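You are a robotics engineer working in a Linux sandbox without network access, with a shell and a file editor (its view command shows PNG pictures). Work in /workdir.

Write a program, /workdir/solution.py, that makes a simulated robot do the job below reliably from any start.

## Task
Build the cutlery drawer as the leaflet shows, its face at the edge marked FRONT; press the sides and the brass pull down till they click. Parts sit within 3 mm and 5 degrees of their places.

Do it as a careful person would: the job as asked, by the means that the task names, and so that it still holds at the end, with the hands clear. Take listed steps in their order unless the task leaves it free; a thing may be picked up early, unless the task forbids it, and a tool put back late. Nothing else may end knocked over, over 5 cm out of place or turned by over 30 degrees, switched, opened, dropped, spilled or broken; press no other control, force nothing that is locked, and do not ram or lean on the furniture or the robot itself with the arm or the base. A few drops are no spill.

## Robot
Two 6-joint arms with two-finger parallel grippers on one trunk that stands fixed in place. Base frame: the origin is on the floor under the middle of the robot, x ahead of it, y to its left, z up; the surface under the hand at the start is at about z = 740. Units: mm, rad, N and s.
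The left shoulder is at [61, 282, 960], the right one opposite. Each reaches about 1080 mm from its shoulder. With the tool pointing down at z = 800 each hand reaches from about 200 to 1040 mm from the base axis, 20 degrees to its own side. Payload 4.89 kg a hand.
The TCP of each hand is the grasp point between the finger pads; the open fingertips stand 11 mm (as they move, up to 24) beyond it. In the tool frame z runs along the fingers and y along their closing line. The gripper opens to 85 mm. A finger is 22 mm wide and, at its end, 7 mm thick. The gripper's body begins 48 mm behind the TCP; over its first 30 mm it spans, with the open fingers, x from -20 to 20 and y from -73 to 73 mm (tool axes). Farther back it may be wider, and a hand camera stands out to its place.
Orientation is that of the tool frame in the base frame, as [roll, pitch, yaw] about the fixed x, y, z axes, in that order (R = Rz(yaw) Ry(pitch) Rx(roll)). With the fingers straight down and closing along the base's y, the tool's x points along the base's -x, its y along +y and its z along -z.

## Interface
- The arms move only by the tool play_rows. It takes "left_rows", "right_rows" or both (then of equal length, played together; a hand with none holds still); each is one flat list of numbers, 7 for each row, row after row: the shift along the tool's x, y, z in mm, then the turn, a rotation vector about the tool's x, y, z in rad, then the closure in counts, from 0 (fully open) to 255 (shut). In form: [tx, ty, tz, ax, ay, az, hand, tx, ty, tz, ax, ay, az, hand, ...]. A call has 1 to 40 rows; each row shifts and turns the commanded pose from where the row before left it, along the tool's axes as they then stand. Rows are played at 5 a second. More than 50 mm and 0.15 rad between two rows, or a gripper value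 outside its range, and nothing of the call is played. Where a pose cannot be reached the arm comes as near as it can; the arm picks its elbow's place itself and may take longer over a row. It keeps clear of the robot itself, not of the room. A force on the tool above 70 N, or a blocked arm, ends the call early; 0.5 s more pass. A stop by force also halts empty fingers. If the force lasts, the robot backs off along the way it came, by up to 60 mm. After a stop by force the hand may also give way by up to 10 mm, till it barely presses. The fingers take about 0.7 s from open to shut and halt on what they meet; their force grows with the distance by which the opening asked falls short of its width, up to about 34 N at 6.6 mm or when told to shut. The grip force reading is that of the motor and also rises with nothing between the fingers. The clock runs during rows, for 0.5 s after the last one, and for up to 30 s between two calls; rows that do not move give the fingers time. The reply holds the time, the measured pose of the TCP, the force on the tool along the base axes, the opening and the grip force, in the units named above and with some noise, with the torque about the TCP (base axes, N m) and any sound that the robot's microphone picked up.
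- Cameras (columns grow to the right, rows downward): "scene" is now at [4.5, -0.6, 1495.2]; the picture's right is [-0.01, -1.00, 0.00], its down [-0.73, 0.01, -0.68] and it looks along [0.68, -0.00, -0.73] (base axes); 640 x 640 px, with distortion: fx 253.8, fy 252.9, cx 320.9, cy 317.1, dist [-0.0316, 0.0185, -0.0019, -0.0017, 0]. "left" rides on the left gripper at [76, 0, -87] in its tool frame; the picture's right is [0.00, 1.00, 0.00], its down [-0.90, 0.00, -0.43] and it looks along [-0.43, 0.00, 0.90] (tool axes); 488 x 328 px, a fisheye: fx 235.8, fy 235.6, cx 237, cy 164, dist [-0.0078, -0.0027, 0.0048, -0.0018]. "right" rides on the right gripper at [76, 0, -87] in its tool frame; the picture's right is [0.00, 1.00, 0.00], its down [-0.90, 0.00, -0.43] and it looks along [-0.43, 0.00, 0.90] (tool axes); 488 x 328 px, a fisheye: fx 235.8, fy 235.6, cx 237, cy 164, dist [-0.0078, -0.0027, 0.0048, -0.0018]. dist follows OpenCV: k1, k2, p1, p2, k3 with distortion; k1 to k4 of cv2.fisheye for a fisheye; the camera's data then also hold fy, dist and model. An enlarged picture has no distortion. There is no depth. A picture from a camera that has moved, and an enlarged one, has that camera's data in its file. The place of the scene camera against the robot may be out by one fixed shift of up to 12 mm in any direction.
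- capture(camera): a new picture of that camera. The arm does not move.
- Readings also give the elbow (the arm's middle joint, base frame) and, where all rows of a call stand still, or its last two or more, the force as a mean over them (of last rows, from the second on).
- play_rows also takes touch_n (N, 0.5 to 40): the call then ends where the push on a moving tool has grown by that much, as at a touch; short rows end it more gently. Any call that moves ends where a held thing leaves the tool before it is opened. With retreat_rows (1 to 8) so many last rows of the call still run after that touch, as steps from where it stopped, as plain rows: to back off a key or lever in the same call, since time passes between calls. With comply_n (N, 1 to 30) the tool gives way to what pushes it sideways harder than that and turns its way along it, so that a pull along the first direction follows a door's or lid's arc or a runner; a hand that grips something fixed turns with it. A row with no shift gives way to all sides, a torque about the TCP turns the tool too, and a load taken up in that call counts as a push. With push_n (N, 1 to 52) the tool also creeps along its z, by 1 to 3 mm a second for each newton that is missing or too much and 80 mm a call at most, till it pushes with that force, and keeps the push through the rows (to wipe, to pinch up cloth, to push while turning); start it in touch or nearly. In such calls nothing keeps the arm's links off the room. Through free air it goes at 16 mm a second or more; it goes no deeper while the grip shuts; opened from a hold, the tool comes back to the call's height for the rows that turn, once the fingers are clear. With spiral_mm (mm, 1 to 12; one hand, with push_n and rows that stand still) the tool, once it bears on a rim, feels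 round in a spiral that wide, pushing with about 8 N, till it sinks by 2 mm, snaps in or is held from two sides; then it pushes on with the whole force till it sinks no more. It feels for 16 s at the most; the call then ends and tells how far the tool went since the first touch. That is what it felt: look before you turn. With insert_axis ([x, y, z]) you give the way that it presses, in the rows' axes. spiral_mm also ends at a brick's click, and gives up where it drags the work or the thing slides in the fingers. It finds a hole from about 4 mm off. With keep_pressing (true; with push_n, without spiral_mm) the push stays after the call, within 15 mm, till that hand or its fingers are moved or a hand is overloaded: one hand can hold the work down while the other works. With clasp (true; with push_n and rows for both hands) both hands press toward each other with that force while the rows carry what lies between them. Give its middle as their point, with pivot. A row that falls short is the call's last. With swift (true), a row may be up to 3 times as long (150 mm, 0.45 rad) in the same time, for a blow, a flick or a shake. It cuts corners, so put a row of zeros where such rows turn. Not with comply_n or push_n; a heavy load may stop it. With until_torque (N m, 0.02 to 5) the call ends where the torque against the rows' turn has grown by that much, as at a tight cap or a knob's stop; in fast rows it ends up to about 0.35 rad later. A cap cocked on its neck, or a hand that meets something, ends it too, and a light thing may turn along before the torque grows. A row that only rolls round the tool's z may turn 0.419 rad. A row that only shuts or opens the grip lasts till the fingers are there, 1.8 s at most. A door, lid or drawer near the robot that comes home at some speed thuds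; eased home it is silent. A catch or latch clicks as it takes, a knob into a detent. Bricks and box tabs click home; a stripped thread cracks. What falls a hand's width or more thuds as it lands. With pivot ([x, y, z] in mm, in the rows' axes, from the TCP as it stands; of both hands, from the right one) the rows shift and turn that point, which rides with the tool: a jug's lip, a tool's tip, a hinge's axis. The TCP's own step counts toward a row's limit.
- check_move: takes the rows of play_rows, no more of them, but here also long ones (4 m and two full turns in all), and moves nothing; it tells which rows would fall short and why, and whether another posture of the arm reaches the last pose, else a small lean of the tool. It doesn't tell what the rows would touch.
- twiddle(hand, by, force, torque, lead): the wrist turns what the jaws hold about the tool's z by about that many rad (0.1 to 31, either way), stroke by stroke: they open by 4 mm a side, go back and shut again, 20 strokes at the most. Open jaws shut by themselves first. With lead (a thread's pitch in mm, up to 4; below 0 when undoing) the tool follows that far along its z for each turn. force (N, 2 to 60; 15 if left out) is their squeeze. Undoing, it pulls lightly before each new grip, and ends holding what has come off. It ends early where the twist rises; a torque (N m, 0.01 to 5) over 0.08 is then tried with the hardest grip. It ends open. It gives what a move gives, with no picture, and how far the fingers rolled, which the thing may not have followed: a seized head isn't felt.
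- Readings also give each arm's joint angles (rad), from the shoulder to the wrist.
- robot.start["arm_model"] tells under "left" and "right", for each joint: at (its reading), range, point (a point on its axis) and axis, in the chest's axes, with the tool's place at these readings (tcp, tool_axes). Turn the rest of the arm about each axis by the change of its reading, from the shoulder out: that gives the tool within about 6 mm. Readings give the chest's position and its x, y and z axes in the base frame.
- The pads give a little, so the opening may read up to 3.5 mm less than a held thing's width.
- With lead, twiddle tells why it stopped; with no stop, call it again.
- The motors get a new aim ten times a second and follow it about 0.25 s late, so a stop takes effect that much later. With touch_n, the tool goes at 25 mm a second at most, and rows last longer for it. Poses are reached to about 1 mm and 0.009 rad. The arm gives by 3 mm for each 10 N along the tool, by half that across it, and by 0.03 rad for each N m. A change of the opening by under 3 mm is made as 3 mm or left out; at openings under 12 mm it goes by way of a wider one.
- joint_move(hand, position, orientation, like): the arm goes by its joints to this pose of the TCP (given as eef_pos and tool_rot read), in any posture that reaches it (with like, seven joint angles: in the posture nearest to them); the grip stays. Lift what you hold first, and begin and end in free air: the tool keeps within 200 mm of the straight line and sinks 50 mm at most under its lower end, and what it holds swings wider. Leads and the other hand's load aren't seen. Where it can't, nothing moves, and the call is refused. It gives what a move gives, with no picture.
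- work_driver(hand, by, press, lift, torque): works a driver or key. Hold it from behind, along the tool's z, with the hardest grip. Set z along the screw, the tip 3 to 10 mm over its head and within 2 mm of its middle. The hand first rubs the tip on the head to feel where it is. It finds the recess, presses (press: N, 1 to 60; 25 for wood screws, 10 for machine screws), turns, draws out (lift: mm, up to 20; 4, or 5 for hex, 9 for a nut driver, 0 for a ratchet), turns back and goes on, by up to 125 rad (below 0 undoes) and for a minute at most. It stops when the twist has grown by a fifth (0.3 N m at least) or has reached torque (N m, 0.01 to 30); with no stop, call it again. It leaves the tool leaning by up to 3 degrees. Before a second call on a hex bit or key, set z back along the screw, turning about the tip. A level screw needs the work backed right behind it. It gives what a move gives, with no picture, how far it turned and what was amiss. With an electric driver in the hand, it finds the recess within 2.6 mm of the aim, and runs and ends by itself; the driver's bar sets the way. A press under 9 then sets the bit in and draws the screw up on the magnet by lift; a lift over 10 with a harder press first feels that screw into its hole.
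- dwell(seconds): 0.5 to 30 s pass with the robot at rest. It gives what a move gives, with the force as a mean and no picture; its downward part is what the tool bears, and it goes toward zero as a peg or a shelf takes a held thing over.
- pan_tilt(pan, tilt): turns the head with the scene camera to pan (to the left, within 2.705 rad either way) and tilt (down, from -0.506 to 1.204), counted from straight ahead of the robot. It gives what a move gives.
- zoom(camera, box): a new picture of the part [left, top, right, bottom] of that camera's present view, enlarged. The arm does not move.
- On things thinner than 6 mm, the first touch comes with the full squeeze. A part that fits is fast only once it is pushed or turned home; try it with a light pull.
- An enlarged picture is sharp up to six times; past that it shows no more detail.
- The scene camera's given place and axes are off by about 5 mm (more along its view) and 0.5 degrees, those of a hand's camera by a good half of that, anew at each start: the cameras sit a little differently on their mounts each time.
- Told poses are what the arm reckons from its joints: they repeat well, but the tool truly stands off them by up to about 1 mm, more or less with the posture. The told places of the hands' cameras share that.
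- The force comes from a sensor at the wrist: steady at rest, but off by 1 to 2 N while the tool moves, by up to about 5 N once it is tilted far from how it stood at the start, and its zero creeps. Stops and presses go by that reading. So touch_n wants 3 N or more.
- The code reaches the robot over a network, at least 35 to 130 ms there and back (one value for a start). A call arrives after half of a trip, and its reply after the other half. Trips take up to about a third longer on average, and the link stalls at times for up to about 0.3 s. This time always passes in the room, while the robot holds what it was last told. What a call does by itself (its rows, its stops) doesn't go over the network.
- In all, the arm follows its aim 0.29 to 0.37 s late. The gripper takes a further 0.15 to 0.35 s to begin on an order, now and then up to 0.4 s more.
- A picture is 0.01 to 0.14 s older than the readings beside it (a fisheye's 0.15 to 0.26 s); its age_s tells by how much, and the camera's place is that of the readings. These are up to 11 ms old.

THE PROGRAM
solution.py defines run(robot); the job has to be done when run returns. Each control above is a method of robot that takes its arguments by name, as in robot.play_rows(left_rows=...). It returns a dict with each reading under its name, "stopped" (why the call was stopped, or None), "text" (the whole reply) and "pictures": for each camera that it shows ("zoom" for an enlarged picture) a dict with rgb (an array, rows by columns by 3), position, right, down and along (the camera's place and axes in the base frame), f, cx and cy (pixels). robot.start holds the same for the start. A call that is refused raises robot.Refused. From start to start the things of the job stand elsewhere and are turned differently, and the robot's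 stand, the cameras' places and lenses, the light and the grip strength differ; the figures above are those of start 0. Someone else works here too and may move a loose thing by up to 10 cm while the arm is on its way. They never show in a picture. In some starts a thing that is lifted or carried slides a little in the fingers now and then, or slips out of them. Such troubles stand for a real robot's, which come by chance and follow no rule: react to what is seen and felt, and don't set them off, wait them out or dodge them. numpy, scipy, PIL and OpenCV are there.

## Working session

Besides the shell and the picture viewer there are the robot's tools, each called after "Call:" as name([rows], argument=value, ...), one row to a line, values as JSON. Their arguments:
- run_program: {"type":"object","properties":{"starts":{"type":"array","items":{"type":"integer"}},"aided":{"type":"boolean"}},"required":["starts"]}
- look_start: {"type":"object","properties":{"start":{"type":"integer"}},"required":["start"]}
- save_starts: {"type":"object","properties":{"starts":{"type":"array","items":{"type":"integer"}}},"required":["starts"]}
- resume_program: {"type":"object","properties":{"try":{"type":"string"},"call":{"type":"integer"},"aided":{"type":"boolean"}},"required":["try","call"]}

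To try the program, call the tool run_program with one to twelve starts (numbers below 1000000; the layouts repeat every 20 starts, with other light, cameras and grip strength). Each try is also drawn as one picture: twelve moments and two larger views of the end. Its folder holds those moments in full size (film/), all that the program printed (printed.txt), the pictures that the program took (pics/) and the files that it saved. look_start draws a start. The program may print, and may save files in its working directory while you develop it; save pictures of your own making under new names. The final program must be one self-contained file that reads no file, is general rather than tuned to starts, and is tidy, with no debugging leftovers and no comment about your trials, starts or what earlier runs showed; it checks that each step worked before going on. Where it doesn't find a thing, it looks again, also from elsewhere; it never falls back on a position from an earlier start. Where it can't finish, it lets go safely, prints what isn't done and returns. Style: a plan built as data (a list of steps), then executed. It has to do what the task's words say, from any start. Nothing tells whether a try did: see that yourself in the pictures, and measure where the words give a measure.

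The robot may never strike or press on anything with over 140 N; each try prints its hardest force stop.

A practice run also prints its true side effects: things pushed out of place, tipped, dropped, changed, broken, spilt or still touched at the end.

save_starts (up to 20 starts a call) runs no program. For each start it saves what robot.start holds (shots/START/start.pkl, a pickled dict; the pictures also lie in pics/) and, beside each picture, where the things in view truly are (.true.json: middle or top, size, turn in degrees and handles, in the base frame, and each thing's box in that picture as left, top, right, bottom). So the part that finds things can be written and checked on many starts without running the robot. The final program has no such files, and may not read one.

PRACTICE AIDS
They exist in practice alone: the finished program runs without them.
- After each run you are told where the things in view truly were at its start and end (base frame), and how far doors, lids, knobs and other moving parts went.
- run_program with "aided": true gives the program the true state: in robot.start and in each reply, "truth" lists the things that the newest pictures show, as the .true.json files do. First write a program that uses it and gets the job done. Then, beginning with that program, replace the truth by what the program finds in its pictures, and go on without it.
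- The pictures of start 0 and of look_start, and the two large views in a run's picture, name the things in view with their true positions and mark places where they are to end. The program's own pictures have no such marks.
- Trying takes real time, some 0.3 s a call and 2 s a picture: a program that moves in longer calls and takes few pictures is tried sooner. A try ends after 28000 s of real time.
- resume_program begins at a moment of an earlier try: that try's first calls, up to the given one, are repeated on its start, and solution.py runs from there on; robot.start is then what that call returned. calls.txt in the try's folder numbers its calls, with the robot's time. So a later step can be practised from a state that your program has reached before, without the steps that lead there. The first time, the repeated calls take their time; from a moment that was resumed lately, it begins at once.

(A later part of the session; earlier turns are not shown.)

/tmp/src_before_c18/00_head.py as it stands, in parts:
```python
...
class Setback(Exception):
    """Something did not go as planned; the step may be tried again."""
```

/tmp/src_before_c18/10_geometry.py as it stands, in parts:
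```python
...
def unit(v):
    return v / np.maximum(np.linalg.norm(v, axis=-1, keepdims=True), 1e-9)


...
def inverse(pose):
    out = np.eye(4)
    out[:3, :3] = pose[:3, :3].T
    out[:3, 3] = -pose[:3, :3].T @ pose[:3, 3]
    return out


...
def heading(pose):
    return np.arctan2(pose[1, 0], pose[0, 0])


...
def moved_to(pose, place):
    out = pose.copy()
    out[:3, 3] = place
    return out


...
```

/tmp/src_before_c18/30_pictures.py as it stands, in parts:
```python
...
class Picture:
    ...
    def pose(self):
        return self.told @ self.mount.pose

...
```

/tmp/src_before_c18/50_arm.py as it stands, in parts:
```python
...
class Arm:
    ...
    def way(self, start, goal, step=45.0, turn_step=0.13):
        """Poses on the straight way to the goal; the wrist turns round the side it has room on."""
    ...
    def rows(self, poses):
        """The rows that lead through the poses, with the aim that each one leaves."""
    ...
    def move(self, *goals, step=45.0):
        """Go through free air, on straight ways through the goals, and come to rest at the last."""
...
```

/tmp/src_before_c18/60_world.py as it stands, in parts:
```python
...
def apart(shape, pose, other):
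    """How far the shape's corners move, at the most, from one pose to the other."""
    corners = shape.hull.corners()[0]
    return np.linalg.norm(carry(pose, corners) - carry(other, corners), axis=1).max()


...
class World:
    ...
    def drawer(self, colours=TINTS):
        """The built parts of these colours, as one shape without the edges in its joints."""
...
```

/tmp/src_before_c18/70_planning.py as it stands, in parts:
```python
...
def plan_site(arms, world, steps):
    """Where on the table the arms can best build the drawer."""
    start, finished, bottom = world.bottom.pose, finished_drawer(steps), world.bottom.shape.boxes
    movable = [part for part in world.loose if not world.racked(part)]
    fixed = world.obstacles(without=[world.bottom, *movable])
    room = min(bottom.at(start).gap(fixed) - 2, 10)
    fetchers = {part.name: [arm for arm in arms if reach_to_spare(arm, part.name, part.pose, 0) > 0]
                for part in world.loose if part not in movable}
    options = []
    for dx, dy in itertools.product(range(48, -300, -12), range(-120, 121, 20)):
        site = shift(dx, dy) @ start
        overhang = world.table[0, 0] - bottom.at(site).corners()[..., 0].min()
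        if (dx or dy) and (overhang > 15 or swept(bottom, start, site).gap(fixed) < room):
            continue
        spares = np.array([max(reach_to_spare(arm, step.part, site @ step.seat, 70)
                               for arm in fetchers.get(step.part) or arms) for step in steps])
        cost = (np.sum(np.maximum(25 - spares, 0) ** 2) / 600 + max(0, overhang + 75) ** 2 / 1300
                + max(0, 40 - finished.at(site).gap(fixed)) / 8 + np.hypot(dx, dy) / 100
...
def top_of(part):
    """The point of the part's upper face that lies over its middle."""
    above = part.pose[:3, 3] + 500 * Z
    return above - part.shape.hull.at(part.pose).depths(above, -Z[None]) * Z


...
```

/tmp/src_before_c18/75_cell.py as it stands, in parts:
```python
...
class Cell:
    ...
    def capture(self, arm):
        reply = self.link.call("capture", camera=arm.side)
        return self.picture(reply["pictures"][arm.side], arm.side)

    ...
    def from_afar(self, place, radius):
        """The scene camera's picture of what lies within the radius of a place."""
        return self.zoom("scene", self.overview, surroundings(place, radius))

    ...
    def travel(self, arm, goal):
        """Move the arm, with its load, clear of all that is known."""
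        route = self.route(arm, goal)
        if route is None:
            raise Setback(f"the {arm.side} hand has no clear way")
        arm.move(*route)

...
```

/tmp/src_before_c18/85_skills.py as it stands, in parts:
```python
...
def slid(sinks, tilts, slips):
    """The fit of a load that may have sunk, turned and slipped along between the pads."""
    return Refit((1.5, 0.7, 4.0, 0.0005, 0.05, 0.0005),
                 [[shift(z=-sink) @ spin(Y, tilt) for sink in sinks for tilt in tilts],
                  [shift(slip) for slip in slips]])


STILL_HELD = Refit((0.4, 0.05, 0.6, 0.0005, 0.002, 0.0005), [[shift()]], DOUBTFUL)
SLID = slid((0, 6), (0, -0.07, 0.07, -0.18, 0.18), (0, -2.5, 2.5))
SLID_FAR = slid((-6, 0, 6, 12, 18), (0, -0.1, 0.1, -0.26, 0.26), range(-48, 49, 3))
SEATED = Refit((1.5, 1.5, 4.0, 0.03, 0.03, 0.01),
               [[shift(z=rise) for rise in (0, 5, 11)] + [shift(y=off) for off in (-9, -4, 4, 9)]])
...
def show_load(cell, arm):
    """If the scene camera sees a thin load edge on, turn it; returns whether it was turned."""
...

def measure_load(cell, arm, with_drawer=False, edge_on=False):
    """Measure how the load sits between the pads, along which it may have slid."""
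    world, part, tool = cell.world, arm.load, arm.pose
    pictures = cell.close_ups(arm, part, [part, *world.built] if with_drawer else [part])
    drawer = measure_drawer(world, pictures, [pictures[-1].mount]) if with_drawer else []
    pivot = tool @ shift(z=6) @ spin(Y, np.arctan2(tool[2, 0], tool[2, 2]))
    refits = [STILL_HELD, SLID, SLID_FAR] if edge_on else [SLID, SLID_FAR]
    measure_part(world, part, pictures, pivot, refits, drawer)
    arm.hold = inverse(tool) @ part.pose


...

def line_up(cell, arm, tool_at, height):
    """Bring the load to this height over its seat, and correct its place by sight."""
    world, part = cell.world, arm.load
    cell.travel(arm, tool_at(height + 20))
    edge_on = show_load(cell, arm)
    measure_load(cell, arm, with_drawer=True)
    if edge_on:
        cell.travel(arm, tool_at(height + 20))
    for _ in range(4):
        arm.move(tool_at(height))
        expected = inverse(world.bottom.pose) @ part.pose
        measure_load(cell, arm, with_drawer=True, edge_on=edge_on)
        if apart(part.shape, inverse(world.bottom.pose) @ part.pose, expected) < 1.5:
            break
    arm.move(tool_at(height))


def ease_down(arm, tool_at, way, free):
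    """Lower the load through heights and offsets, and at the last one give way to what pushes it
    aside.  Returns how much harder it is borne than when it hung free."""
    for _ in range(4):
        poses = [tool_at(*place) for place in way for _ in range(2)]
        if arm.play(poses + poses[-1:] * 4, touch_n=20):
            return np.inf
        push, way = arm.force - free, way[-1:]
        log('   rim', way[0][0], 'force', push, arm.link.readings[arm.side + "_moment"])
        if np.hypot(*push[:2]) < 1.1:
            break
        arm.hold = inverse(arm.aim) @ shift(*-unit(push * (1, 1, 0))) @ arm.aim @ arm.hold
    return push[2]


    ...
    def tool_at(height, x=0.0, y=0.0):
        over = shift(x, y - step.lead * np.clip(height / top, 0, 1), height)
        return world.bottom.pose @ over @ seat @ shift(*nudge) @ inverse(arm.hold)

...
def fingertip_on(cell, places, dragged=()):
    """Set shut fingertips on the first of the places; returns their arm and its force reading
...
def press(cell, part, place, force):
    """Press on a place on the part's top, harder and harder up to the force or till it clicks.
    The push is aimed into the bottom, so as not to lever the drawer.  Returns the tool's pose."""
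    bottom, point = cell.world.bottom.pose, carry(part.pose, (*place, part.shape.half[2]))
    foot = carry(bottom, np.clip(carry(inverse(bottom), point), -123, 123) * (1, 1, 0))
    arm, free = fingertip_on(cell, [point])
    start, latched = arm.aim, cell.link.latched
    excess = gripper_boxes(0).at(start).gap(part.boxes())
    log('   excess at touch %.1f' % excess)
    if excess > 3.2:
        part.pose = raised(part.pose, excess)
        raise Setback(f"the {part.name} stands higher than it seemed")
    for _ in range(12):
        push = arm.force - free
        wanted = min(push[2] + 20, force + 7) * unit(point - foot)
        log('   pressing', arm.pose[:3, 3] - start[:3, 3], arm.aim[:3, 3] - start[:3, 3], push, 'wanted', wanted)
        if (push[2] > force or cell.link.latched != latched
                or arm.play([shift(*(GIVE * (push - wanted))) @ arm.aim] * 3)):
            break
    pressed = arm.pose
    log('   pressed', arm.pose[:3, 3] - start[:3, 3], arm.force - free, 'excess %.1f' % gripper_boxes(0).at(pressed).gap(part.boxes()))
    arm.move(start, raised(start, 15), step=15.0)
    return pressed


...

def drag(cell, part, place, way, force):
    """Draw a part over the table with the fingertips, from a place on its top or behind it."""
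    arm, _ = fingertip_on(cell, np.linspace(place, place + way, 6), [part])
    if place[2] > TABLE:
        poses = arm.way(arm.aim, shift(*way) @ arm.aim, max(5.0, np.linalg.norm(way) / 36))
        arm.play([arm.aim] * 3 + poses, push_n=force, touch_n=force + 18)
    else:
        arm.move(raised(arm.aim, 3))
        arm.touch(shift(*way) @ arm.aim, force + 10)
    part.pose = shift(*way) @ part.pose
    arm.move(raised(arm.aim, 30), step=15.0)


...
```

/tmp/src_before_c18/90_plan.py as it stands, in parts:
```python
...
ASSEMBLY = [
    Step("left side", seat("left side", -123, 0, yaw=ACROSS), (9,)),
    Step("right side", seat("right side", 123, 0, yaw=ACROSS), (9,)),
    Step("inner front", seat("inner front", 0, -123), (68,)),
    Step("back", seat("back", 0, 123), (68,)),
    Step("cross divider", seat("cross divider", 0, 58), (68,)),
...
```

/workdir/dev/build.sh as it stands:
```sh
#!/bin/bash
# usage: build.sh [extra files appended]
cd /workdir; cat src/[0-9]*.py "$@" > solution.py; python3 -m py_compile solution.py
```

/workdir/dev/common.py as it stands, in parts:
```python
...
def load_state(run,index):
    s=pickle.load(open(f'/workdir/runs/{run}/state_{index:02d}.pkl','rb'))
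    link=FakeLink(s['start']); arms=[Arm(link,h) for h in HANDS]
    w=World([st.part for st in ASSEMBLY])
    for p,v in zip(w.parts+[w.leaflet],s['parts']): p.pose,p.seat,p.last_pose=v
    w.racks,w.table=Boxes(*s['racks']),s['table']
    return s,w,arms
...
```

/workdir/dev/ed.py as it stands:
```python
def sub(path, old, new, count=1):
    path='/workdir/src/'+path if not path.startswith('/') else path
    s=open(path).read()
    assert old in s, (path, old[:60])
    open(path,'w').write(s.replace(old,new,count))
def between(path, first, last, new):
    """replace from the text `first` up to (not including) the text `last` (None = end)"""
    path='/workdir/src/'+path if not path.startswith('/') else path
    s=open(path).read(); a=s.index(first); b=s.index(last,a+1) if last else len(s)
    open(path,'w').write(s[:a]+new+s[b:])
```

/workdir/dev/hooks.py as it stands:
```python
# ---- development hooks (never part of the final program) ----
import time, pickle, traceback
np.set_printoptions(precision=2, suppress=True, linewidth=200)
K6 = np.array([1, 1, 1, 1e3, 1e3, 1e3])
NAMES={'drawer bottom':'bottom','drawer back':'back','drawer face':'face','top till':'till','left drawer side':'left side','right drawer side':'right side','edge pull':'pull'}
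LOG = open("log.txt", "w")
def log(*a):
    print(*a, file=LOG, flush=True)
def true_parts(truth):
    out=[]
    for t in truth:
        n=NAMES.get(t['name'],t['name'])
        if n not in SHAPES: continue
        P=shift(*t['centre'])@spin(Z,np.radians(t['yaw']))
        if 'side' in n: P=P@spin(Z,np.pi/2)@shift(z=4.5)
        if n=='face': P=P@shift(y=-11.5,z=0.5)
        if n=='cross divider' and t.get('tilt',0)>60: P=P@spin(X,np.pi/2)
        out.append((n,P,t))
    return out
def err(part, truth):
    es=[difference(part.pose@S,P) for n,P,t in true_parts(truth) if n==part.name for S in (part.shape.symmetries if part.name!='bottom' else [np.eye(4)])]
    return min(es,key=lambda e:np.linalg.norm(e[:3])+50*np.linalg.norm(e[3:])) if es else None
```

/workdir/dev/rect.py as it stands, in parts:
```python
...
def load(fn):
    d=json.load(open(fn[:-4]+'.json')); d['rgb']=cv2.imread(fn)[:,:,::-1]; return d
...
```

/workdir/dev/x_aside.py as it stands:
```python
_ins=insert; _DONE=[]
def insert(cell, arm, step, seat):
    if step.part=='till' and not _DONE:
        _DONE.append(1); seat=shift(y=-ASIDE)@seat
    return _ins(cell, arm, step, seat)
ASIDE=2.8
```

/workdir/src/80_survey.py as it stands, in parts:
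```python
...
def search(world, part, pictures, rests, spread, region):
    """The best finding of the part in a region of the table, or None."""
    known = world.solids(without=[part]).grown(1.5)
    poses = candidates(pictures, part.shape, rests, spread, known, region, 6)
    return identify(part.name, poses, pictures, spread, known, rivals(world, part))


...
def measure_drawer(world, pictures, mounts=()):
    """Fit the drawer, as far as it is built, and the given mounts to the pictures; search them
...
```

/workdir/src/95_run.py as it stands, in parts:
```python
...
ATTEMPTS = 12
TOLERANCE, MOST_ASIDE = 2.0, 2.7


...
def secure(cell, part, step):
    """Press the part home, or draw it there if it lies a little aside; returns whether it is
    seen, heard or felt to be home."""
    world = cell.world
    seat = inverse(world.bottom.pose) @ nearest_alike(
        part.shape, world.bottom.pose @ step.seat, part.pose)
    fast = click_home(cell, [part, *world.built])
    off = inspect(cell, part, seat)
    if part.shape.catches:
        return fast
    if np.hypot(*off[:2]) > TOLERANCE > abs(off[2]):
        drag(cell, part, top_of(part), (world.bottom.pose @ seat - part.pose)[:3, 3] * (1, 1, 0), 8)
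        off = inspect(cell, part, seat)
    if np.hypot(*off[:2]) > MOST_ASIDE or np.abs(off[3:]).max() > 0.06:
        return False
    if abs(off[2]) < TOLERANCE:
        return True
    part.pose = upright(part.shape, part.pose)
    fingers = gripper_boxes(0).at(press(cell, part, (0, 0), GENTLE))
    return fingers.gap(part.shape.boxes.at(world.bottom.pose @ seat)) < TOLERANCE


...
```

View /workdir/pics/m.png

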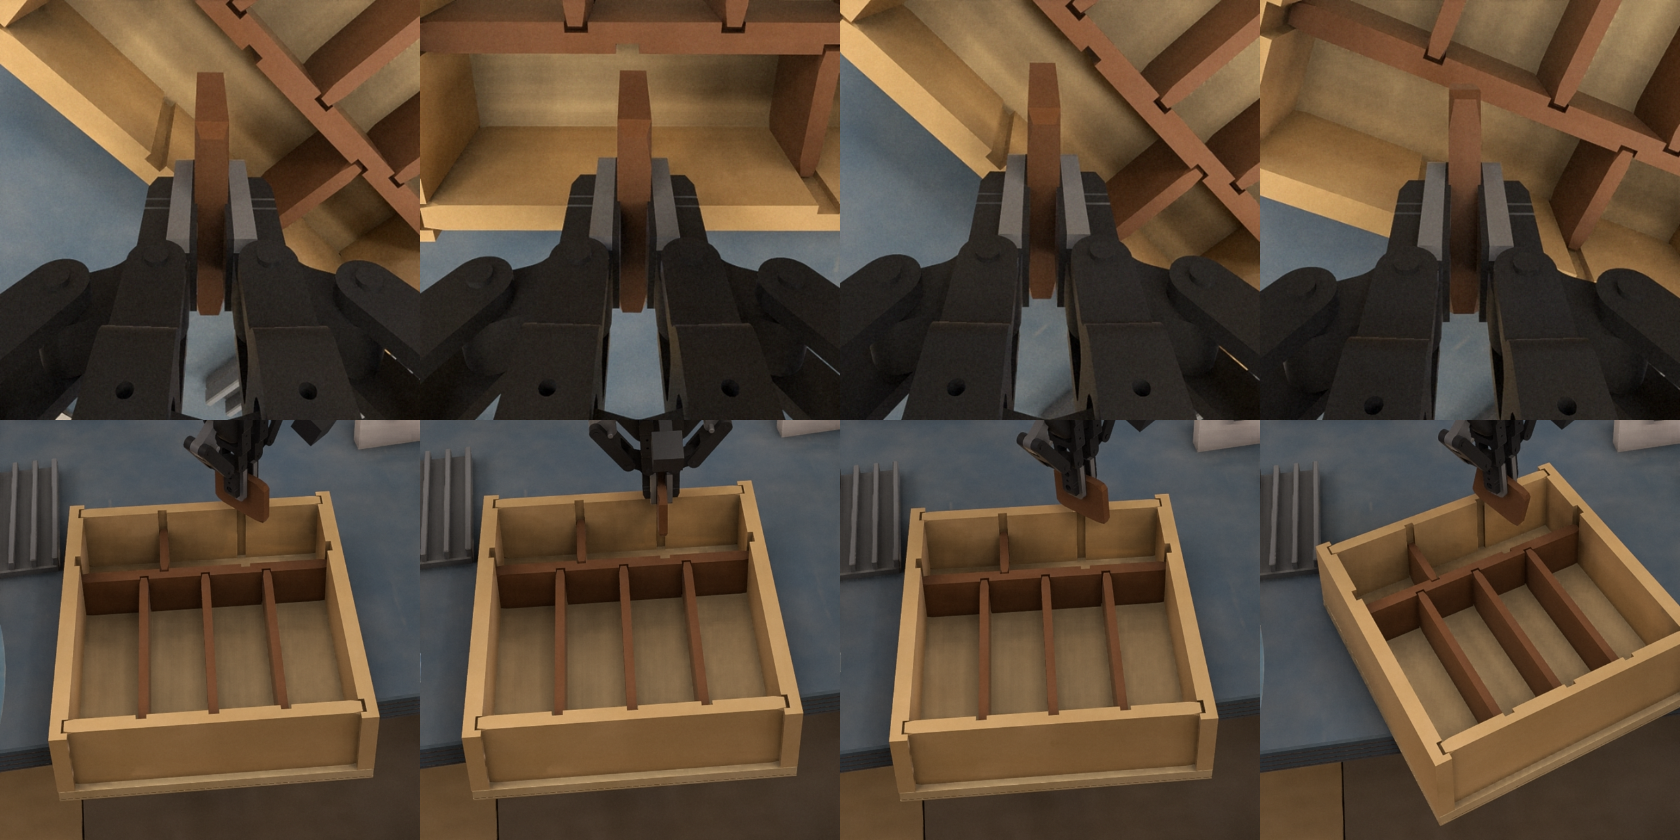

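```bash
cd /workdir && python3 - <<'EOF'
import glob,re,numpy as np,collections
P=collections.defaultdict(list); rows=[]; n=0
num=lambda s:[float(x) for x in re.findall(r'-?\d+\.?\d*',s)]
for f in sorted(glob.glob('runs/0[345]*/log.txt')):
    cur=None; L=open(f).read().split('\n'); ins=None
    for i,l in enumerate(L):
        m=re.search(r'\] press (.*?)\s*$',l)
        if m: cur=m.group(1)
        if l.startswith('   pressed'): P[cur].append((num(l)[2],f.split('/')[1]))
        m=re.search(r'\] insert \w+ (.*?)\s*$',l)
        if m: ins=m.group(1); k=0; n+=1
        elif l.startswith('[') or l.startswith('SET'): ins=None
        if ins and l.startswith('   short'): k=0
        if ins and l.startswith('   part'):
            v=num(l); k+=1
            if k>1 and (abs(v[5])>30 or abs(v[3])>2.5):
                nxt=next((x for x in L[i:] if x.startswith('   short') or x.startswith('SET')),'')
                rows.append((f.split('/')[1],ins,k,l[:105],nxt[:22]))
for k,v in P.items():
    z=np.array([a for a,_ in v]); print(k,len(z),np.percentile(z,[0,1,10,50,100]),sorted(v)[:4])
print(n,len(rows))
for r in rows: print(*r)
EOF
```

```text
left side 86 [-59.9  -10.26  -1.4   -1.2   -0.3 ] [(-59.9, '052_start284'), (-1.5, '032_start216'), (-1.5, '042_start237'), (-1.5, '048_start260')]
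right side 82 [-1.5 -1.5 -1.4 -1.2 -0.8] [(-1.5, '031_start201'), (-1.5, '032_start210'), (-1.5, '033_start31'), (-1.5, '042_start235')]
pull 73 [-2.4   -2.256 -2.    -1.6    0.   ] [(-2.4, '047_start257'), (-2.2, '032_start213'), (-2.2, '047_start253'), (-2.2, '048_start261')]
long divider 4 [-0.1 -0.1 -0.1 -0.1  0. ] [(-0.1, '042_start230'), (-0.1, '043_start245'), (-0.1, '052_start284'), (0.0, '047_start255')]
face 1 [-0.3 -0.3 -0.3 -0.3 -0.3] [(-0.3, '042_start246')]
back 1 [-0.1 -0.1 -0.1 -0.1 -0.1] [(-0.1, '043_start242')]
1085 17
032_start217 long divider 2    part 0.75 [ 3.9  1.1 -2.6  0.  -3.2 -0.2] err None drawer [ 0.7 -0.2  0.1] err None    short -0.8 (0, 0)
042_start234 short divider 2    part 0.68 [ 0.5  0.1 -5.5  0.   4.7 -0. ] err None drawer [-0.   0.4  0.8] err None    short -0.6 (0, 0)
042_start235 short divider 2    part 0.63 [   0.2    0.6   -1.5    0.  -115.3   -0. ] err None drawer [-0.2 -0.9  1.6] err None    short 37.7 (0, 0)
042_start246 face 2    part 0.86 [ 1.1  0.2 -3.8  0.1  0.   0.3] err None drawer [ 0.6  0.2 -0.7] err None    short 16.3 (0, 0)
042_start249 short divider 2    part 0.57 [ 0.6  0.1 -8.5 -0.  -6.4  0. ] err None drawer [-0.  -0.1  0.4] err None    short -0.8 (0, 0)
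043_start245 back 2    part 0.77 [  0.4   0.1  -6.5   0.  -17.4   0.3] err None drawer [ 0.  -0.  -0.6] err None    short 0.4 (0, 0)
044_start50 short divider 2    part 0.66 [ -0.3  -0.9  -0.7   0.  -30.5   0. ] err None drawer [ 0.7 -0.5  0.6] err None    short -0.3 (0, 0)
044_start54 pull 3    part 0.48 [-0.4 -0.  -0.6 -0.  36.8 -0. ] err None drawer [ 0.1 -0.2 -0.2] err None    short -1.2 (0, -1.5
044_start54 pull 4    part 0.54 [-3.9  0.7 -5.4  0.  65.9  0. ] err None drawer [ 0.2 -0.4 -0.1] err None    short -1.2 (0, -1.5
044_start55 long divider 2    part 0.72 [-2.   0.7 -0.6  0.  34.7  0. ] err None drawer [-0.3  0.  -0.1] err None    short 1.0 (0, 0)
047_start254 long divider 2    part 0.71 [-1.8  0.7 -2.4  0.  46.9 -0. ] err None drawer [0.2 0.5 0.7] err None    short 18.0 (0, 0)
048_start269 inner front 2    part 0.78 [ -1.5   0.8 -14.5  -0.2  -0.2  -0.2] err None drawer [-1.  -0.1  1.1] err None    short 0.2 (0, 0)
052_start275 right side 2    part 0.72 [-10.3   1.    0.9   0.   58.5  -0.2] err [-9.5  0.1  1.3  1.5 61.5  3.5] drawer [-0.  -0.8     short 8.8 (0, 0)
052_start281 short divider 2    part 0.58 [ -1.6  -0.7  -0.5   0.  -80.8  -0. ] err [ -0.3   0.6  -0.8  -7.3 -78.7   8.8] drawer [-0.4    short 12.7 (0, 0)
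052_start281 short divider 2    part 0.59 [ 0.4 -0.9 -5.5  0.  -0.5 -0.1] err [ 0.2  1.2  0.3 -0.4  0.3 -6.9] drawer [ 0.8 -0.3 -0.9]     short 0.1 (0, 0)
052_start284 short divider 2    part 0.61 [ -1.    0.9  -1.1   0.  -98.7   0. ] err [  -0.1    1.    -0.8   -0.1 -101.5    6.7] drawer    short 37.5 (0, 0)
052_start284 short divider 2    part 0.59 [ -0.9   0.8   0.2  -0.  -84.1  -0. ] err [ -0.1   0.9   0.7   1.8 -84.3   8.6] drawer [0.      short 34.0 (0, 0)
```

```bash
cd /workdir && for s in 280 281 273 275 276; do echo == $s; sed -n '/STEP 14/,/STEP 15/p' runs/052_start$s/log.txt | grep -v "scores\|confirm\|rim\|  drawer 0" | cut -c1-170; done; grep -h "^site" -A0 runs/0[345]*/log.txt | wc -l; grep -c "isn't at its site" runs/0[345]*/log.txt | grep -v ":0"
```

```text
== 280
STEP 14 #503 till
[884s #503 cpu141] build_in till
[884s #503 cpu141] pick  till
transfer right 3.505284340184981
[904s #513 cpu141] insert right till 
   part 0.80 [ 0.6  0.  -3.7 27.6  0.3 -0.2] err [-0.3  0.6 -0.3 29.6 -1.   4.3] drawer [-1.1 -0.7 -1.3] err [-0.3 -0.2  0. ]
   part 0.77 [-0.   0.3 -0.2  0.1  0.1 -0.1] err [-0.2 -0.2 -0.7 -0.3  1.8  5.6] drawer [-0.1 -0.4  0.5] err [-0.4 -0.6  0.2]
   short -0.6 (0, 0)
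[931s #528 cpu144] secure till till
[931s #528 cpu144] inspect till 
   part 0.83 [ 0.4 -2.9 -0.7 -1.   2.8 -4.3] err [-0.4  0.6 -0.7 -1.   2.8  2.4] drawer [-0.2  0.2 -0.1] err [-0.6 -0.4  0.1]
   off [ 0.2 -2.9 -0.8 -1.   2.8 -3.9]
[932s #531 cpu146] drag till   
[945s #538 cpu147] inspect till 
   part 0.91 [ 0.  -1.4 -0.2 -0.8  0.1 -5.5] err [-0.8  0.8 -0.2 -0.8  0.1  0.9] drawer [-0.1  0.9 -0.3] err [-0.7  0.5  0. ]
   off [-0.1 -1.6 -0.3 -0.8  0.1 -5.1]
STEP 15 #541 
== 281
STEP 14 #559 till
[975s #559 cpu134] build_in till
[975s #559 cpu134] pick  till
   call 573 play_rows | stopped in row 4 (right hand): the held thing left the tool; the commanded pose is now the | heard 
SETBACK the till slipped out of the right hand
[1000s #573 cpu135] get_clear
[1003s #575 cpu135] build_in till
[1003s #575 cpu135] find till
[1003s #575 cpu135] look_for till 
   found [(np.float64(0.87), 391), (np.float64(0.87), 392), (np.float64(0.87), 391)]
   at [1105.84 -232.63  750.31] up [-0.   -0.01  1.  ] err [-0.2 -1.6 -0.7 -6.4  2.   9.3]
[1007s #580 cpu160] pick  till
transfer right 8.544036010551519
[1045s #590 cpu161] insert right till 
   part 0.86 [-1.  -0.3 -0.4 -0.  -1.4 -0. ] err [ 0.2  0.1 -0.2  4.3 -6.3  7.2] drawer [-1.2 -0.  -0.2] err [ 0.3 -0.8 -0. ]
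   part 0.86 [ 0.   0.3 -0.1  0.  -1.6  0.1] err [ 0.1  0.4 -0.   2.8 -0.9  6.5] drawer [-0. -0. -0.] err [ 0.3 -0.8 -0.1]
   short -0.4 (0, 0)
[1069s #603 cpu164] secure till till
[1069s #603 cpu164] inspect till 
   part 0.89 [-0.2  4.  -0.4  0.1  1.9  5.2] err [-0.3  0.1 -0.4  0.1  1.9 -6.1] drawer [ 0.4  0.3 -0.2] err [ 0.7 -0.5 -0. ]
   off [-0.3  3.5 -0.4  0.1  1.9  4.1]
[1070s #607 cpu166] drag till   
[1083s #613 cpu168] inspect till 
   part 0.94 [-0.2  3.2 -0.8 -0.7 -0.8  0.9] err [ -0.6   0.5  -0.8  -0.7  -0.8 -10.1] drawer [ 0.3 -0.2 -0.9] err [ 1.  -0.8 -0.2]
   off [-0.2  2.7 -0.7 -0.7 -0.8  1.1]
SETBACK the till doesn't go home
[1084s #616 cpu169] get_clear
[1084s #616 cpu169] build_in till
[1084s #616 cpu169] secure till till
[1084s #616 cpu169] inspect till 
   part 0.93 [-0.1  2.9 -0.6 -0.8  0.3  2.2] err [-0.7  0.4 -0.6 -0.8  0.3 -9. ] drawer [ 0.1 -0.1  0.1] err [ 1.  -0.9 -0. ]
   off [-0.2  2.6 -0.6 -0.8  0.3  2.1]
[1087s #620 cpu170] drag till   
[1097s #625 cpu171] inspect till 
   part 0.94 [-0.2  2.1 -0.8 -2.9 -0.9  0.5] err [-0.5  0.3 -0.8 -2.9 -0.9  7.1] drawer [-0.1  0.7  0.2] err [ 0.9 -0.2 -0.1]
   off [-0.1  2.1 -0.7 -2.9 -0.9  0.5]
STEP 15 #628 
== 273
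STEP 14 #501 till
[782s #501 cpu67] build_in till
[782s #501 cpu67] pick  till
transfer right 2.1370812095275316
[805s #514 cpu68] insert right till 
   part 0.81 [-0.5 -0.5 -0.1 -6.1 -0.4 -0.4] err [-0.2 -0.3 -0.4 -9.1  3.  -1.6] drawer [-0.1  1.4  1.3] err [-0.5  0.2  0.1]
   part 0.80 [-0.  -0.1  0.2 -0.1  0.   0. ] err [-0.2 -0.4 -0.1  0.7 -0.9 -4. ] drawer [ 0.1 -0.4  2.4] err [-0.4 -0.3 -0.1]
   short -0.0 (0, 0)
   call 529 play_rows |  | heard pop, pop
stops so far: 1, the hardest at 70 N
[830s #530 cpu69] secure till till
[830s #530 cpu69] press left side  
   excess at touch 1.8
   pressing [0. 0. 0.] [0. 0. 0.] [0.1 0.7 1.5] wanted [ 0.   0.  21.5]
   pressing [ 0.   0.1 -0.3] [ 0.   0.2 -5.2] [-2.1 -0.2 11.2] wanted [ 0.   0.  31.2]
   call 535 play_rows |  | heard snap
stops so far: 1, the hardest at 70 N
   pressing [-1.   0.2 -1.4] [ -0.52   0.17 -10.4 ] [-6.2 -1.4 20.1] wanted [ 0.   0.  40.1]
   pressed [-1.   0.2 -1.4] [-6.2 -1.4 20.1] excess 0.4
[839s #536 cpu69] press left side  
   excess at touch 0.7
   pressing [0. 0. 0.] [0. 0. 0.] [0.8 0.1 0.5] wanted [-0.   0.  20.5]
   pressing [ 0.   0.  -0.1] [ 0.22  0.07 -5.2 ] [-1.6 -0.9  9.4] wanted [-0.   0.  29.4]
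   pressing [ 0.1  0.  -0.2] [ -0.18  -0.13 -10.4 ] [-3.7 -1.6 18.5] wanted [-0.   0.  38.5]
   pressing [ 0.   0.  -0.2] [ -1.14  -0.51 -15.6 ] [-2.7 -2.1 27. ] wanted [-0.  0. 47.]
   pressing [ 0.  -0.1 -0.3] [ -1.86  -1.09 -20.8 ] [-1.7 -0.6 34.9] wanted [-0.   0.  54.9]
   pressing [-0.1 -0.1 -0.3] [ -2.34  -1.22 -26.  ] [-1.5 -1.4 44.8] wanted [-0.  0. 57.]
   pressing [-0.1 -0.1 -0.3] [ -2.73  -1.55 -29.2 ] [-3.1 -1.7 50.5] wanted [-0.  0. 57.]
   pressed [-0.1 -0.1 -0.3] [-3.1 -1.7 50.5] excess 0.3
[852s #545 cpu70] press left side  
   excess at touch 0.6
   pressing [0. 0. 0.] [0. 0. 0.] [ 0.   0.3 -0.1] wanted [-0.   0.  19.9]
   pressing [-0.1  0.  -0.1] [ 0.04  0.1  -5.2 ] [-2.4 -0.9 10.6] wanted [-0.   0.  30.6]
   pressing [-0.1  0.  -0.2] [ -0.58  -0.08 -10.4 ] [-5.3 -1.9 21.5] wanted [-0.   0.  41.5]
   pressing [-0.2 -0.1 -0.3] [ -2.    -0.59 -15.6 ] [-1.4 -0.6 31.4] wanted [-0.   0.  51.4]
   pressing [-0.2 -0.1 -0.4] [ -2.34  -0.71 -20.8 ] [-3.9 -1.6 42.3] wanted [-0.  0. 57.]
   pressing [-0.3 -0.2 -0.4] [ -3.34  -1.13 -24.6 ] [-2.8  0.2 50.3] wanted [-0.  0. 57.]
   pressed [-0.3 -0.2 -0.4] [-2.8  0.2 50.3] excess 0.1
[864s #553 cpu70] press right side  
   excess at touch 1.8
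   pressing [0. 0. 0.] [0. 0. 0.] [-0.1  0.3  1.4] wanted [-0.   0.  21.4]
   pressing [ 0.1  0.2 -0.1] [-0.05  0.13 -5.2 ] [-0.8  0.   9. ] wanted [-0.  0. 29.]
   call 557 play_rows |  | heard snap
stops so far: 1, the hardest at 70 N
   pressing [-0.6  0.1 -1.3] [ -0.27   0.12 -10.4 ] [-2.4 -0.5 17.5] wanted [-0.   0.  37.5]
   pressed [-0.6  0.1 -1.3] [-2.4 -0.5 17.5] excess 0.5
[872s #558 cpu71] inspect till 
   part 0.92 [ 1.  -2.4 -0.3 -0.3  0.1 -1.7] err [-0.9  0.1 -0.3 -0.3  0.1 -9.6] drawer [ 0.  -1.3 -2.1] err [-0.5 -0.6  0. ]
   off [ 1.1 -2.6 -0.4 -0.3  0.1 -1.5]
[876s #563 cpu71] drag till   
[888s #570 cpu72] inspect till 
   part 0.92 [ 0.5 -1.7 -0.7  1.4 -0.2 -2.3] err [-0.2 -0.1 -0.7  1.4 -0.2  6.5] drawer [ 0.   0.  -0.5] err [-0.5 -0.5  0. ]
   off [ 0.7 -2.  -0.7  1.4 -0.2 -2.3]
STEP 15 #573 
== 275
STEP 14 #517 till
[896s #517 cpu150] build_in till
[896s #517 cpu150] pick  till
transfer right 1.0990463899475558
[918s #529 cpu150] insert right till 
   part 0.82 [-0.3 -0.3  0.2  0.1 -0.2 -0.5] err [ 0.2  0.1 -0.1 -3.1 -3.4  0.5] drawer [-0.4 -0.7 -1.4] err [-0.7  0.3 -0.1]
   part 0.82 [ 0.  -0.  -0.4  0.3  0.1 -0.2] err [-0.3  0.1  0.6 -3.4 -1.4 -5.9] drawer [ 0.1 -0.5  0.1] err [-0.7 -0.2  0.1]
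   short -0.3 (0, 0)
[944s #544 cpu153] secure till till
[944s #544 cpu153] inspect till 
   part 0.90 [-0.3 -2.6 -0.1 -0.2 -0.4 -4. ] err [ 0.1 -0.6 -0.1  0.2  0.4 -9. ] drawer [ 0.4  0.4 -1.8] err [-0.3  0.3 -0.1]
   off [-0.1 -2.4 -0.1 -0.2 -0.4 -3.5]
[946s #547 cpu155] drag till   
[957s #553 cpu156] inspect till 
   part 0.89 [-0.5 -1.6 -0.1  0.7  0.  -3.8] err [-0.8  0.3 -0.1 -0.7 -0.  -9.2] drawer [-0.1 -0.3 -0.6] err [-0.4  0.  -0. ]
   off [-0.5 -1.2 -0.1  0.7  0.  -3.2]
STEP 15 #556 
== 276
STEP 14 #481 till
[774s #481 cpu93] build_in till
[774s #481 cpu93] pick  till
transfer right 0.0022486310026372342
[795s #493 cpu94] insert right till 
   part 0.83 [-0.8  0.9 -0.3  2.3 -0.2  0.5] err [-1.2  1.1  0.1  7.3 -0.6  3.9] drawer [-0.4 -0.1 -1.8] err [-0.7 -0.5  0. ]
   part 0.82 [-0.  -0.   0.1 -0.2 -0.   0.1] err [-0.6  0.6 -0.5  7.1 -1.9 -7.6] drawer [0.6 0.3 0.5] err [-0.1 -0.2  0.1]
   short -0.2 (0, 0)
[820s #509 cpu97] secure till till
[820s #509 cpu97] inspect till 
   part 0.93 [ 0.5 -2.3 -0.2  2.6  0.5  3.3] err [-1.5  0.5 -0.2  2.6  0.5 -4.8] drawer [-0.6  0.4  0.6] err [-0.7  0.2  0.2]
   off [ 0.5 -2.7 -0.4  2.6  0.5  3.1]
[822s #512 cpu98] drag till   
[833s #518 cpu99] inspect till 
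   part 0.92 [ 0.1 -1.6 -0.2  0.9  0.3  3.9] err [-0.9  1.1 -0.2  0.9  0.3 -3.6] drawer [-0.1 -0.1  0.5] err [-0.7  0.2  0. ]
   off [ 0.1 -1.9 -0.3  0.9  0.3  3.7]
STEP 15 #521 
215
runs/042_start249/log.txt:1
runs/048_start264/log.txt:1
runs/052_start284/log.txt:1
```

```bash
cd /workdir && export OMP_NUM_THREADS=1 OPENBLAS_NUM_THREADS=1 && for f in $(grep -l "heard.*pop" runs/*/log.txt); do awk -v f=$f '/^STEP/{s=$0} /^\[/{t=$0} /heard.*pop/{print f, "|", s, "|", t, "|", $0}' $f; done | cut -c1-230; grep -l "stops so far" runs/*/log.txt | tr '\n' ' '; sed -n '523,532p' runs/052_start273/calls.txt; cat > dev/t_273.py <<'EOF'
exec(open('/workdir/dev/snap.py').read())
for run in ('052_start273','052_start280','052_start281','052_start275','052_start276'):
    fs=sorted(glob.glob(f'runs/{run}/snap_*_measure.pkl'))
    for f in fs[-6:]:
        d=pickle.load(open(f,'rb'))
        if d['parts'][d['part']][0]!='till': continue
        B=d['parts'][0][1]; P=d['parts'][d['part']][1]
        T=min(d['tools'],key=lambda t:np.linalg.norm(t[:3,3]-P[:3,3]))
        g=inverse(moved_to(B,P[:3,3]))@T
        print(f[5:],'tool in drawer axes',g[:3,3],'z',g[:3,2],'y',g[:3,1]); break
EOF
python3 dev/t_273.py
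```

```text
runs/016_start50/log.txt | STEP 13 #421 pull | [772s #455 cpu99] press pull   |    call 459 play_rows |  | heard snap, pop, pop
runs/016_start73/log.txt | STEP 13 #458 pull | [845s #506 cpu130] press pull   |    call 510 play_rows |  | heard snap, pop, pop
runs/018_start92/log.txt | STEP 4 #154 inner front | [381s #166 cpu143] insert right inner front  |    call 193 play_rows | stopped in row 8 (right hand): the force on the tool changed by as much as was asked; the  | heard pop
runs/023_start142/log.txt | STEP 6 #203 cross divider | [407s #243 cpu88] insert left cross divider  |    call 256 play_rows | stopped in row 9 (left hand): the force on the tool changed by as much as was asked; the c | heard pop,
runs/028_start21/log.txt | STEP 6 #241 cross divider | [684s #418 cpu113] insert right cross divider  |    call 442 play_rows | stopped in row 8 (right hand): the force on the tool changed by as much as was asked; the  | heard pop
runs/028_start23/log.txt | STEP 4 #142 inner front | [288s #153 cpu41] insert right inner front  |    call 180 play_rows | stopped in row 7 (right hand): the force on the tool changed by as much as was asked; the  | heard pop
runs/028_start23/log.txt | STEP 5 #213 back | [488s #305 cpu49] insert right back  |    call 370 play_rows | stopped in row 6 (right hand): the force on the tool changed by as much as was asked; the  | heard pop
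runs/042_start246/log.txt | STEP 7 #404 long divider | [1009s #414 cpu429] insert left long divider  |    call 418 play_rows |  | heard pop
runs/043_start236/log.txt | STEP 4 #111 inner front | [212s #120 cpu24] insert right inner front  |    call 133 play_rows | stopped in row 5 (right hand): the force on the tool changed by as much as was asked; the  | heard pop
runs/051_start281/log.txt |  |  | heard: pop, pop
runs/052_start273/log.txt | STEP 14 #501 till | [805s #514 cpu68] insert right till  |    call 529 play_rows |  | heard pop, pop
runs/052_start284/log.txt | STEP 11 #488 short divider | [1002s #498 cpu250] insert left short divider  |    call 560 play_rows |  | heard pop
runs/014_start56/log.txt runs/052_start273/log.txt 523 816.7 s zoom
524 818.0 s play_rows
525 819.9 s play_rows
526 820.7 s play_rows
527 824.9 s play_rows
528 826.8 s play_rows
529 828.6 s play_rows
530 829.8 s play_rows
531 831.5 s play_rows
532 833.5 s play_rows
052_start273/snap_519_measure.pkl tool in drawer axes [ 3.79  3.61 21.48] z [-0.25 -0.24 -0.94] y [ 0.7  -0.71 -0.  ]
052_start280/snap_517_measure.pkl tool in drawer axes [ 5.55 -5.41 20.48] z [-0.36  0.35 -0.87] y [-0.7  -0.72 -0.  ]
052_start281/snap_593_measure.pkl tool in drawer axes [-29.71 -25.39  22.86] z [ 0.64 -0.   -0.77] y [ 0.  1. -0.]
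052_start275/snap_533_measure.pkl tool in drawer axes [-1.5  -1.57 21.09] z [ 0.12  0.12 -0.99] y [ 0.7  -0.72 -0.  ]
052_start276/snap_498_measure.pkl tool in drawer axes [ 0.31 -0.32 19.2 ] z [-0.01  0.01 -1.  ] y [-0.7  -0.72 -0.  ]
```

```bash
cd /workdir && export OMP_NUM_THREADS=1 OPENBLAS_NUM_THREADS=1 && for r in 042_start249 048_start264; do sed -n '/STEP 1 /,/STEP 2 /p' runs/$r/log.txt | grep -v "scores\|confirm" | cut -c1-150; done; python3 - <<'EOF'
exec(open('/workdir/dev/snap.py').read())
for r in ('042_start249','048_start264','052_start284'):
    for i in (1,2):
        s,w,a=load_state(r,i); print(r,i,w.bottom.pose[:2,3],np.degrees(heading(w.bottom.pose)).round(1),w.table[0])
for f in sorted(glob.glob('runs/052_start284/snap_0[89]*')+glob.glob('runs/052_start284/snap_1[01]*')):
    d=pickle.load(open(f,'rb')); print(f,[(t['centre'],t['yaw']) for t in d['truth'] if 'bottom' in t['name']])
EOF
sed -n '96,111p' runs/052_start284/calls.txt | tr '\n' ';'; grep -n "stop" runs/052_start273/log.txt | head
```

```text
STEP 1 #41 
[108s #41 cpu61] prepare
site [-24. -40.]
[108s #41 cpu68] park cross divider
[108s #41 cpu69] pick  cross divider
[147s #51 cpu69] set_down left 
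   part 0.85 [ 0.9 -0.1  1.9 -0.  -0.7  0.1] err None
[158s #58 cpu69] drag bottom   
   drawer 0.90
SETBACK the bottom isn't at its site
[178s #68 cpu71] get_clear
[178s #68 cpu71] prepare
site [12. 40.]
[178s #68 cpu72] drag bottom   
   drawer 0.91
STEP 2 #77 left side
STEP 1 #78 
[270s #78 cpu161] prepare
site [-96.   0.]
[270s #78 cpu163] park cross divider
[270s #78 cpu164] pick  cross divider
[304s #88 cpu164] set_down right 
   part 0.84 [ 0.4 -0.8 -0.7  0.   0.3  0.1] err None
[320s #97 cpu165] drag bottom   
   drawer 0.90
SETBACK the bottom isn't at its site
[343s #108 cpu167] get_clear
[343s #108 cpu167] prepare
site [-12. -20.]
[343s #108 cpu168] drag bottom   
   drawer 0.90
STEP 2 #117 left side
042_start249 1 [689.05 104.06] -93.6 [ 452. -550.]
042_start249 2 [596.45  73.36] -99.0 [ 452. -550.]
048_start264 1 [ 834.48 -101.99] -92.0 [ 602. -750.]
048_start264 2 [ 733.67 -113.39] -88.3 [ 602. -750.]
052_start284 1 [ 835.21 -101.78] -92.2 [ 602. -750.]
052_start284 2 [651.2  -75.75] -94.3 [ 602. -750.]
runs/052_start284/snap_084_find.pkl [([834.0, -102.0, 746.0], -92.0)]
runs/052_start284/snap_087_confirm.pkl [([834.0, -102.0, 746.0], -92.0)]
runs/052_start284/snap_089_confirm.pkl [([834.0, -102.0, 746.0], -92.0)]
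runs/052_start284/snap_096_measure.pkl [([834.0, -102.0, 746.0], -92.0)]
runs/052_start284/snap_116_confirm.pkl [([651.0, -76.0, 746.0], -94.0)]
runs/052_start284/snap_118_confirm.pkl [([651.0, -76.0, 746.0], -94.0)]
96 319.8 s zoom;97 321.2 s play_rows;98 322.9 s play_rows;99 324.3 s play_rows;100 325.9 s play_rows;101 328.4 s play_rows;102 332.6 s play_rows;103 334.5 s play_rows;104 340.3 s play_rows;105 341.7 s play_rows;106 342.9 s play_rows;107 344.7 s play_rows;108 346.6 s play_rows;109 346.8 s capture;110 348.8 s play_rows;111 348.9 s capture;312:   call 495 play_rows | stopped in row 3 (left hand): the force on the tool passed its limit at 70 N (the readings | heard snap
313:stops so far: 1, the hardest at 70 N
314:stopped in row 3 (left hand): the force on the tool passed its limit at 70 N (the readings are from after the stop); the commanded pose is now the measured one
336:stops so far: 1, the hardest at 70 N
343:stops so far: 1, the hardest at 70 N
370:stops so far: 1, the hardest at 70 N
```

```bash
cd /workdir && export OMP_NUM_THREADS=1 OPENBLAS_NUM_THREADS=1 && sed -n '300,316p' runs/052_start273/log.txt | cut -c1-160; python3 - <<'EOF'
exec(open('dev/ed.py').read())
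sub('70_planning.py','range(48, -300, -12)','range(156, -300, -12)')
# line-up
sub('85_skills.py','''def measure_load(cell, arm, with_drawer=False, edge_on=False):''','''def measure_load(cell, arm, with_drawer=False, refits=ANY_SLIDE):''')
sub('85_skills.py','''    refits = [STILL_HELD, SLID, SLID_FAR] if edge_on else [SLID, SLID_FAR]
''','')
sub('85_skills.py','''SLID = slid((0, 6), (0, -0.07, 0.07, -0.18, 0.18), (0, -2.5, 2.5))
SLID_FAR = slid((-6, 0, 6, 12, 18), (0, -0.1, 0.1, -0.26, 0.26), range(-48, 49, 3))
''','''ANY_SLIDE = (slid((0, 6), (0, -0.07, 0.07, -0.18, 0.18), (0, -2.5, 2.5)),
             slid((-6, 0, 6, 12, 18), (0, -0.1, 0.1, -0.26, 0.26), range(-48, 49, 3)))
''')
between('85_skills.py','def line_up','def ease_down','''def close_in(cell, arm, tool_at, height, refits):
    """Go to this height over the seat, and measure the load there till it is where expected."""
    world, part = cell.world, arm.load
    for _ in range(4):
        arm.move(tool_at(height))
        expected = inverse(world.bottom.pose) @ part.pose
        measure_load(cell, arm, with_drawer=True, refits=refits)
        if apart(part.shape, inverse(world.bottom.pose) @ part.pose, expected) < 1.5:
            break


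def line_up(cell, arm, tool_at, height):
    """Bring the load to this height over its seat, and correct its place by sight.  A slide that
    is seen only edge on isn't trusted: the load is then shown from the side once more."""
    for edge_on_refits in ([STILL_HELD, *ANY_SLIDE], [STILL_HELD]):
        cell.travel(arm, tool_at(height + 20))
        edge_on = show_load(cell, arm)
        measure_load(cell, arm, with_drawer=True)
        shown = arm.hold
        if edge_on:
            cell.travel(arm, tool_at(height + 20))
        close_in(cell, arm, tool_at, height, edge_on_refits if edge_on else ANY_SLIDE)
        if not edge_on or apart(arm.load.shape, arm.hold, shown) < 2.5:
            break
    arm.move(tool_at(height))


''')
# press guard
sub('85_skills.py','''    """Press on a place on the part's top, harder and harder up to the force or till it clicks.
    The push is aimed into the bottom, so as not to lever the drawer.  Returns the tool's pose."""''','''    """Press on a place on the part's top, harder and harder up to the force, or till it clicks or
    gives way.  The push is aimed into the bottom, so as not to lever the drawer.  Returns the
    tool's pose."""''')
sub('85_skills.py','''        if (push[2] > force or cell.link.latched != latched
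''','''        if (push[2] > force or cell.link.latched != latched or start[2, 3] - arm.pose[2, 3] > 3.5
''')
# drag
sub('85_skills.py','''def drag(cell, part, place, way, force):
    """Draw a part over the table with the fingertips, from a place on its top or behind it."""
    arm, _ = fingertip_on(cell, np.linspace(place, place + way, 6), [part])
''','''def confirm_bottom(cell, arm):
    """Make sure that the bottom still lies where it did."""
    bottom, before = cell.world.bottom, cell.world.bottom.pose
    measure_drawer(cell.world, [cell.from_afar(before[:3, 3], 300), cell.capture(arm)])
    log('   bottom moved %.1f' % apart(bottom.shape, bottom.pose, before))
    if apart(bottom.shape, bottom.pose, before) > 12:
        raise Setback("the bottom has moved")


def drag(cell, part, place, way, force):
    """Draw a part over the table with the fingertips, from a place on its top or behind it."""
    arm, _ = fingertip_on(cell, np.linspace(place, place + way, 6), [part])
    if part is cell.world.bottom:
        confirm_bottom(cell, arm)
''')
sub('95_run.py','''        drag(cell, part, top_of(part), (world.bottom.pose @ seat - part.pose)[:3, 3] * (1, 1, 0), 8)
''','''        way = (world.bottom.pose @ seat - part.pose)[:3, 3] * (1, 1, 0)
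        drag(cell, part, top_of(part), way + LOST_IN_GIVE * unit(way), 8)
''')
sub('95_run.py','TOLERANCE, MOST_ASIDE = 2.0, 2.7\n','TOLERANCE, MOST_ASIDE, LOST_IN_GIVE = 2.0, 2.7, 1.5\n')
EOF
grep -n "SLID\b\|SLID_FAR\|edge_on" src/*.py dev/hooks*.py; python3 - <<'EOF'
exec(open('/workdir/dev/snap.py').read())
s,w,arms=load_state('052_start284',2)
t=time.time(); site=plan_site(arms,w,ASSEMBLY); print(w.bottom.pose[:2,3],site[:2,3],time.time()-t)
for r in ('047_start250','047_start256','048_start261','048_start264','048_start267'):
    s,w,arms=load_state(r,1); t=time.time(); site=plan_site(arms,w,ASSEMBLY)
    print(r,(site-w.bottom.pose)[:2,3],[l for l in open(f'runs/{r}/log.txt') if l.startswith('site')][0].strip(),'%.1f'%(time.time()-t))
EOF
```

```text
   drawer 0.66
   part 0.79 [ -0.3   0.9   0.7   0.  -36.   -0. ] err [ -0.4   1.    1.2  -5.7 -34.    4.9] drawer [-0.3 -0.1  0.9] err [-0.4 -1.8 -0. ]
   drawer 0.66
   part 0.77 [-0.4 -0.3 -0.  -0.   5.7 -0. ] err [-0.8  0.2  0.8 -5.7  7.8 12. ] drawer [ 0.1  0.1 -0.6] err [-0.3 -1.7 -0.1]
   rim 11.5 force [-0.4  0.8 -0.7] [-0.03, 0.07, 0.01]
   short 1.5 (0, 0)
[769s #489 cpu65] secure pull pull
[769s #489 cpu65] press pull  
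   excess at touch -0.4
   pressing [0. 0. 0.] [0. 0. 0.] [ 0.2 -0.1  2. ] wanted [ 4.86 -0.56 21.45]
   pressing [-0.3 -0.4 -0.9] [-1.2   0.09 -5.03] [1.7 0.4 7.8] wanted [ 6.15 -0.71 27.1 ]
   pressing [-0.6 -0.3 -1.2] [ -2.39   0.41 -10.08] [ 4.  -0.8 14.7] wanted [ 7.67 -0.88 33.83]
   call 495 play_rows | stopped in row 3 (left hand): the force on the tool passed its limit at 70 N (the readings | heard snap
stops so far: 1, the hardest at 70 N
stopped in row 3 (left hand): the force on the tool passed its limit at 70 N (the readings are from after the stop); the commanded pose is now the measured one
   pressed [ 0.2 -1.   0. ] [-0.6 -1.4  2.5] excess -0.5
[781s #497 cpu66] inspect pull 
src/85_skills.py:165:    for edge_on_refits in ([STILL_HELD, *ANY_SLIDE], [STILL_HELD]):
src/85_skills.py:167:        edge_on = show_load(cell, arm)
src/85_skills.py:170:        if edge_on:
src/85_skills.py:172:        close_in(cell, arm, tool_at, height, edge_on_refits if edge_on else ANY_SLIDE)
src/85_skills.py:173:        if not edge_on or apart(arm.load.shape, arm.hold, shown) < 2.5:
[651.2  -75.75] [735.2  -95.75] 1.3002920150756836
047_start250 [-72. -20.] site [-72. -20.] 2.4
047_start256 [-48. -20.] site [-48. -20.] 1.1
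048_start261 [-120.    0.] site [-120.    0.] 4.8
048_start264 [-96.   0.] site [-96.   0.] 1.4
048_start267 [  0. -20.] site [  0. -20.] 0.8
```

```bash
cd /workdir && awk 'length>100' src/*.py | grep -v "log("; bash dev/build.sh dev/hooks.py dev/hooks2.py dev/x_aside.py
```

```text
(no output)
```

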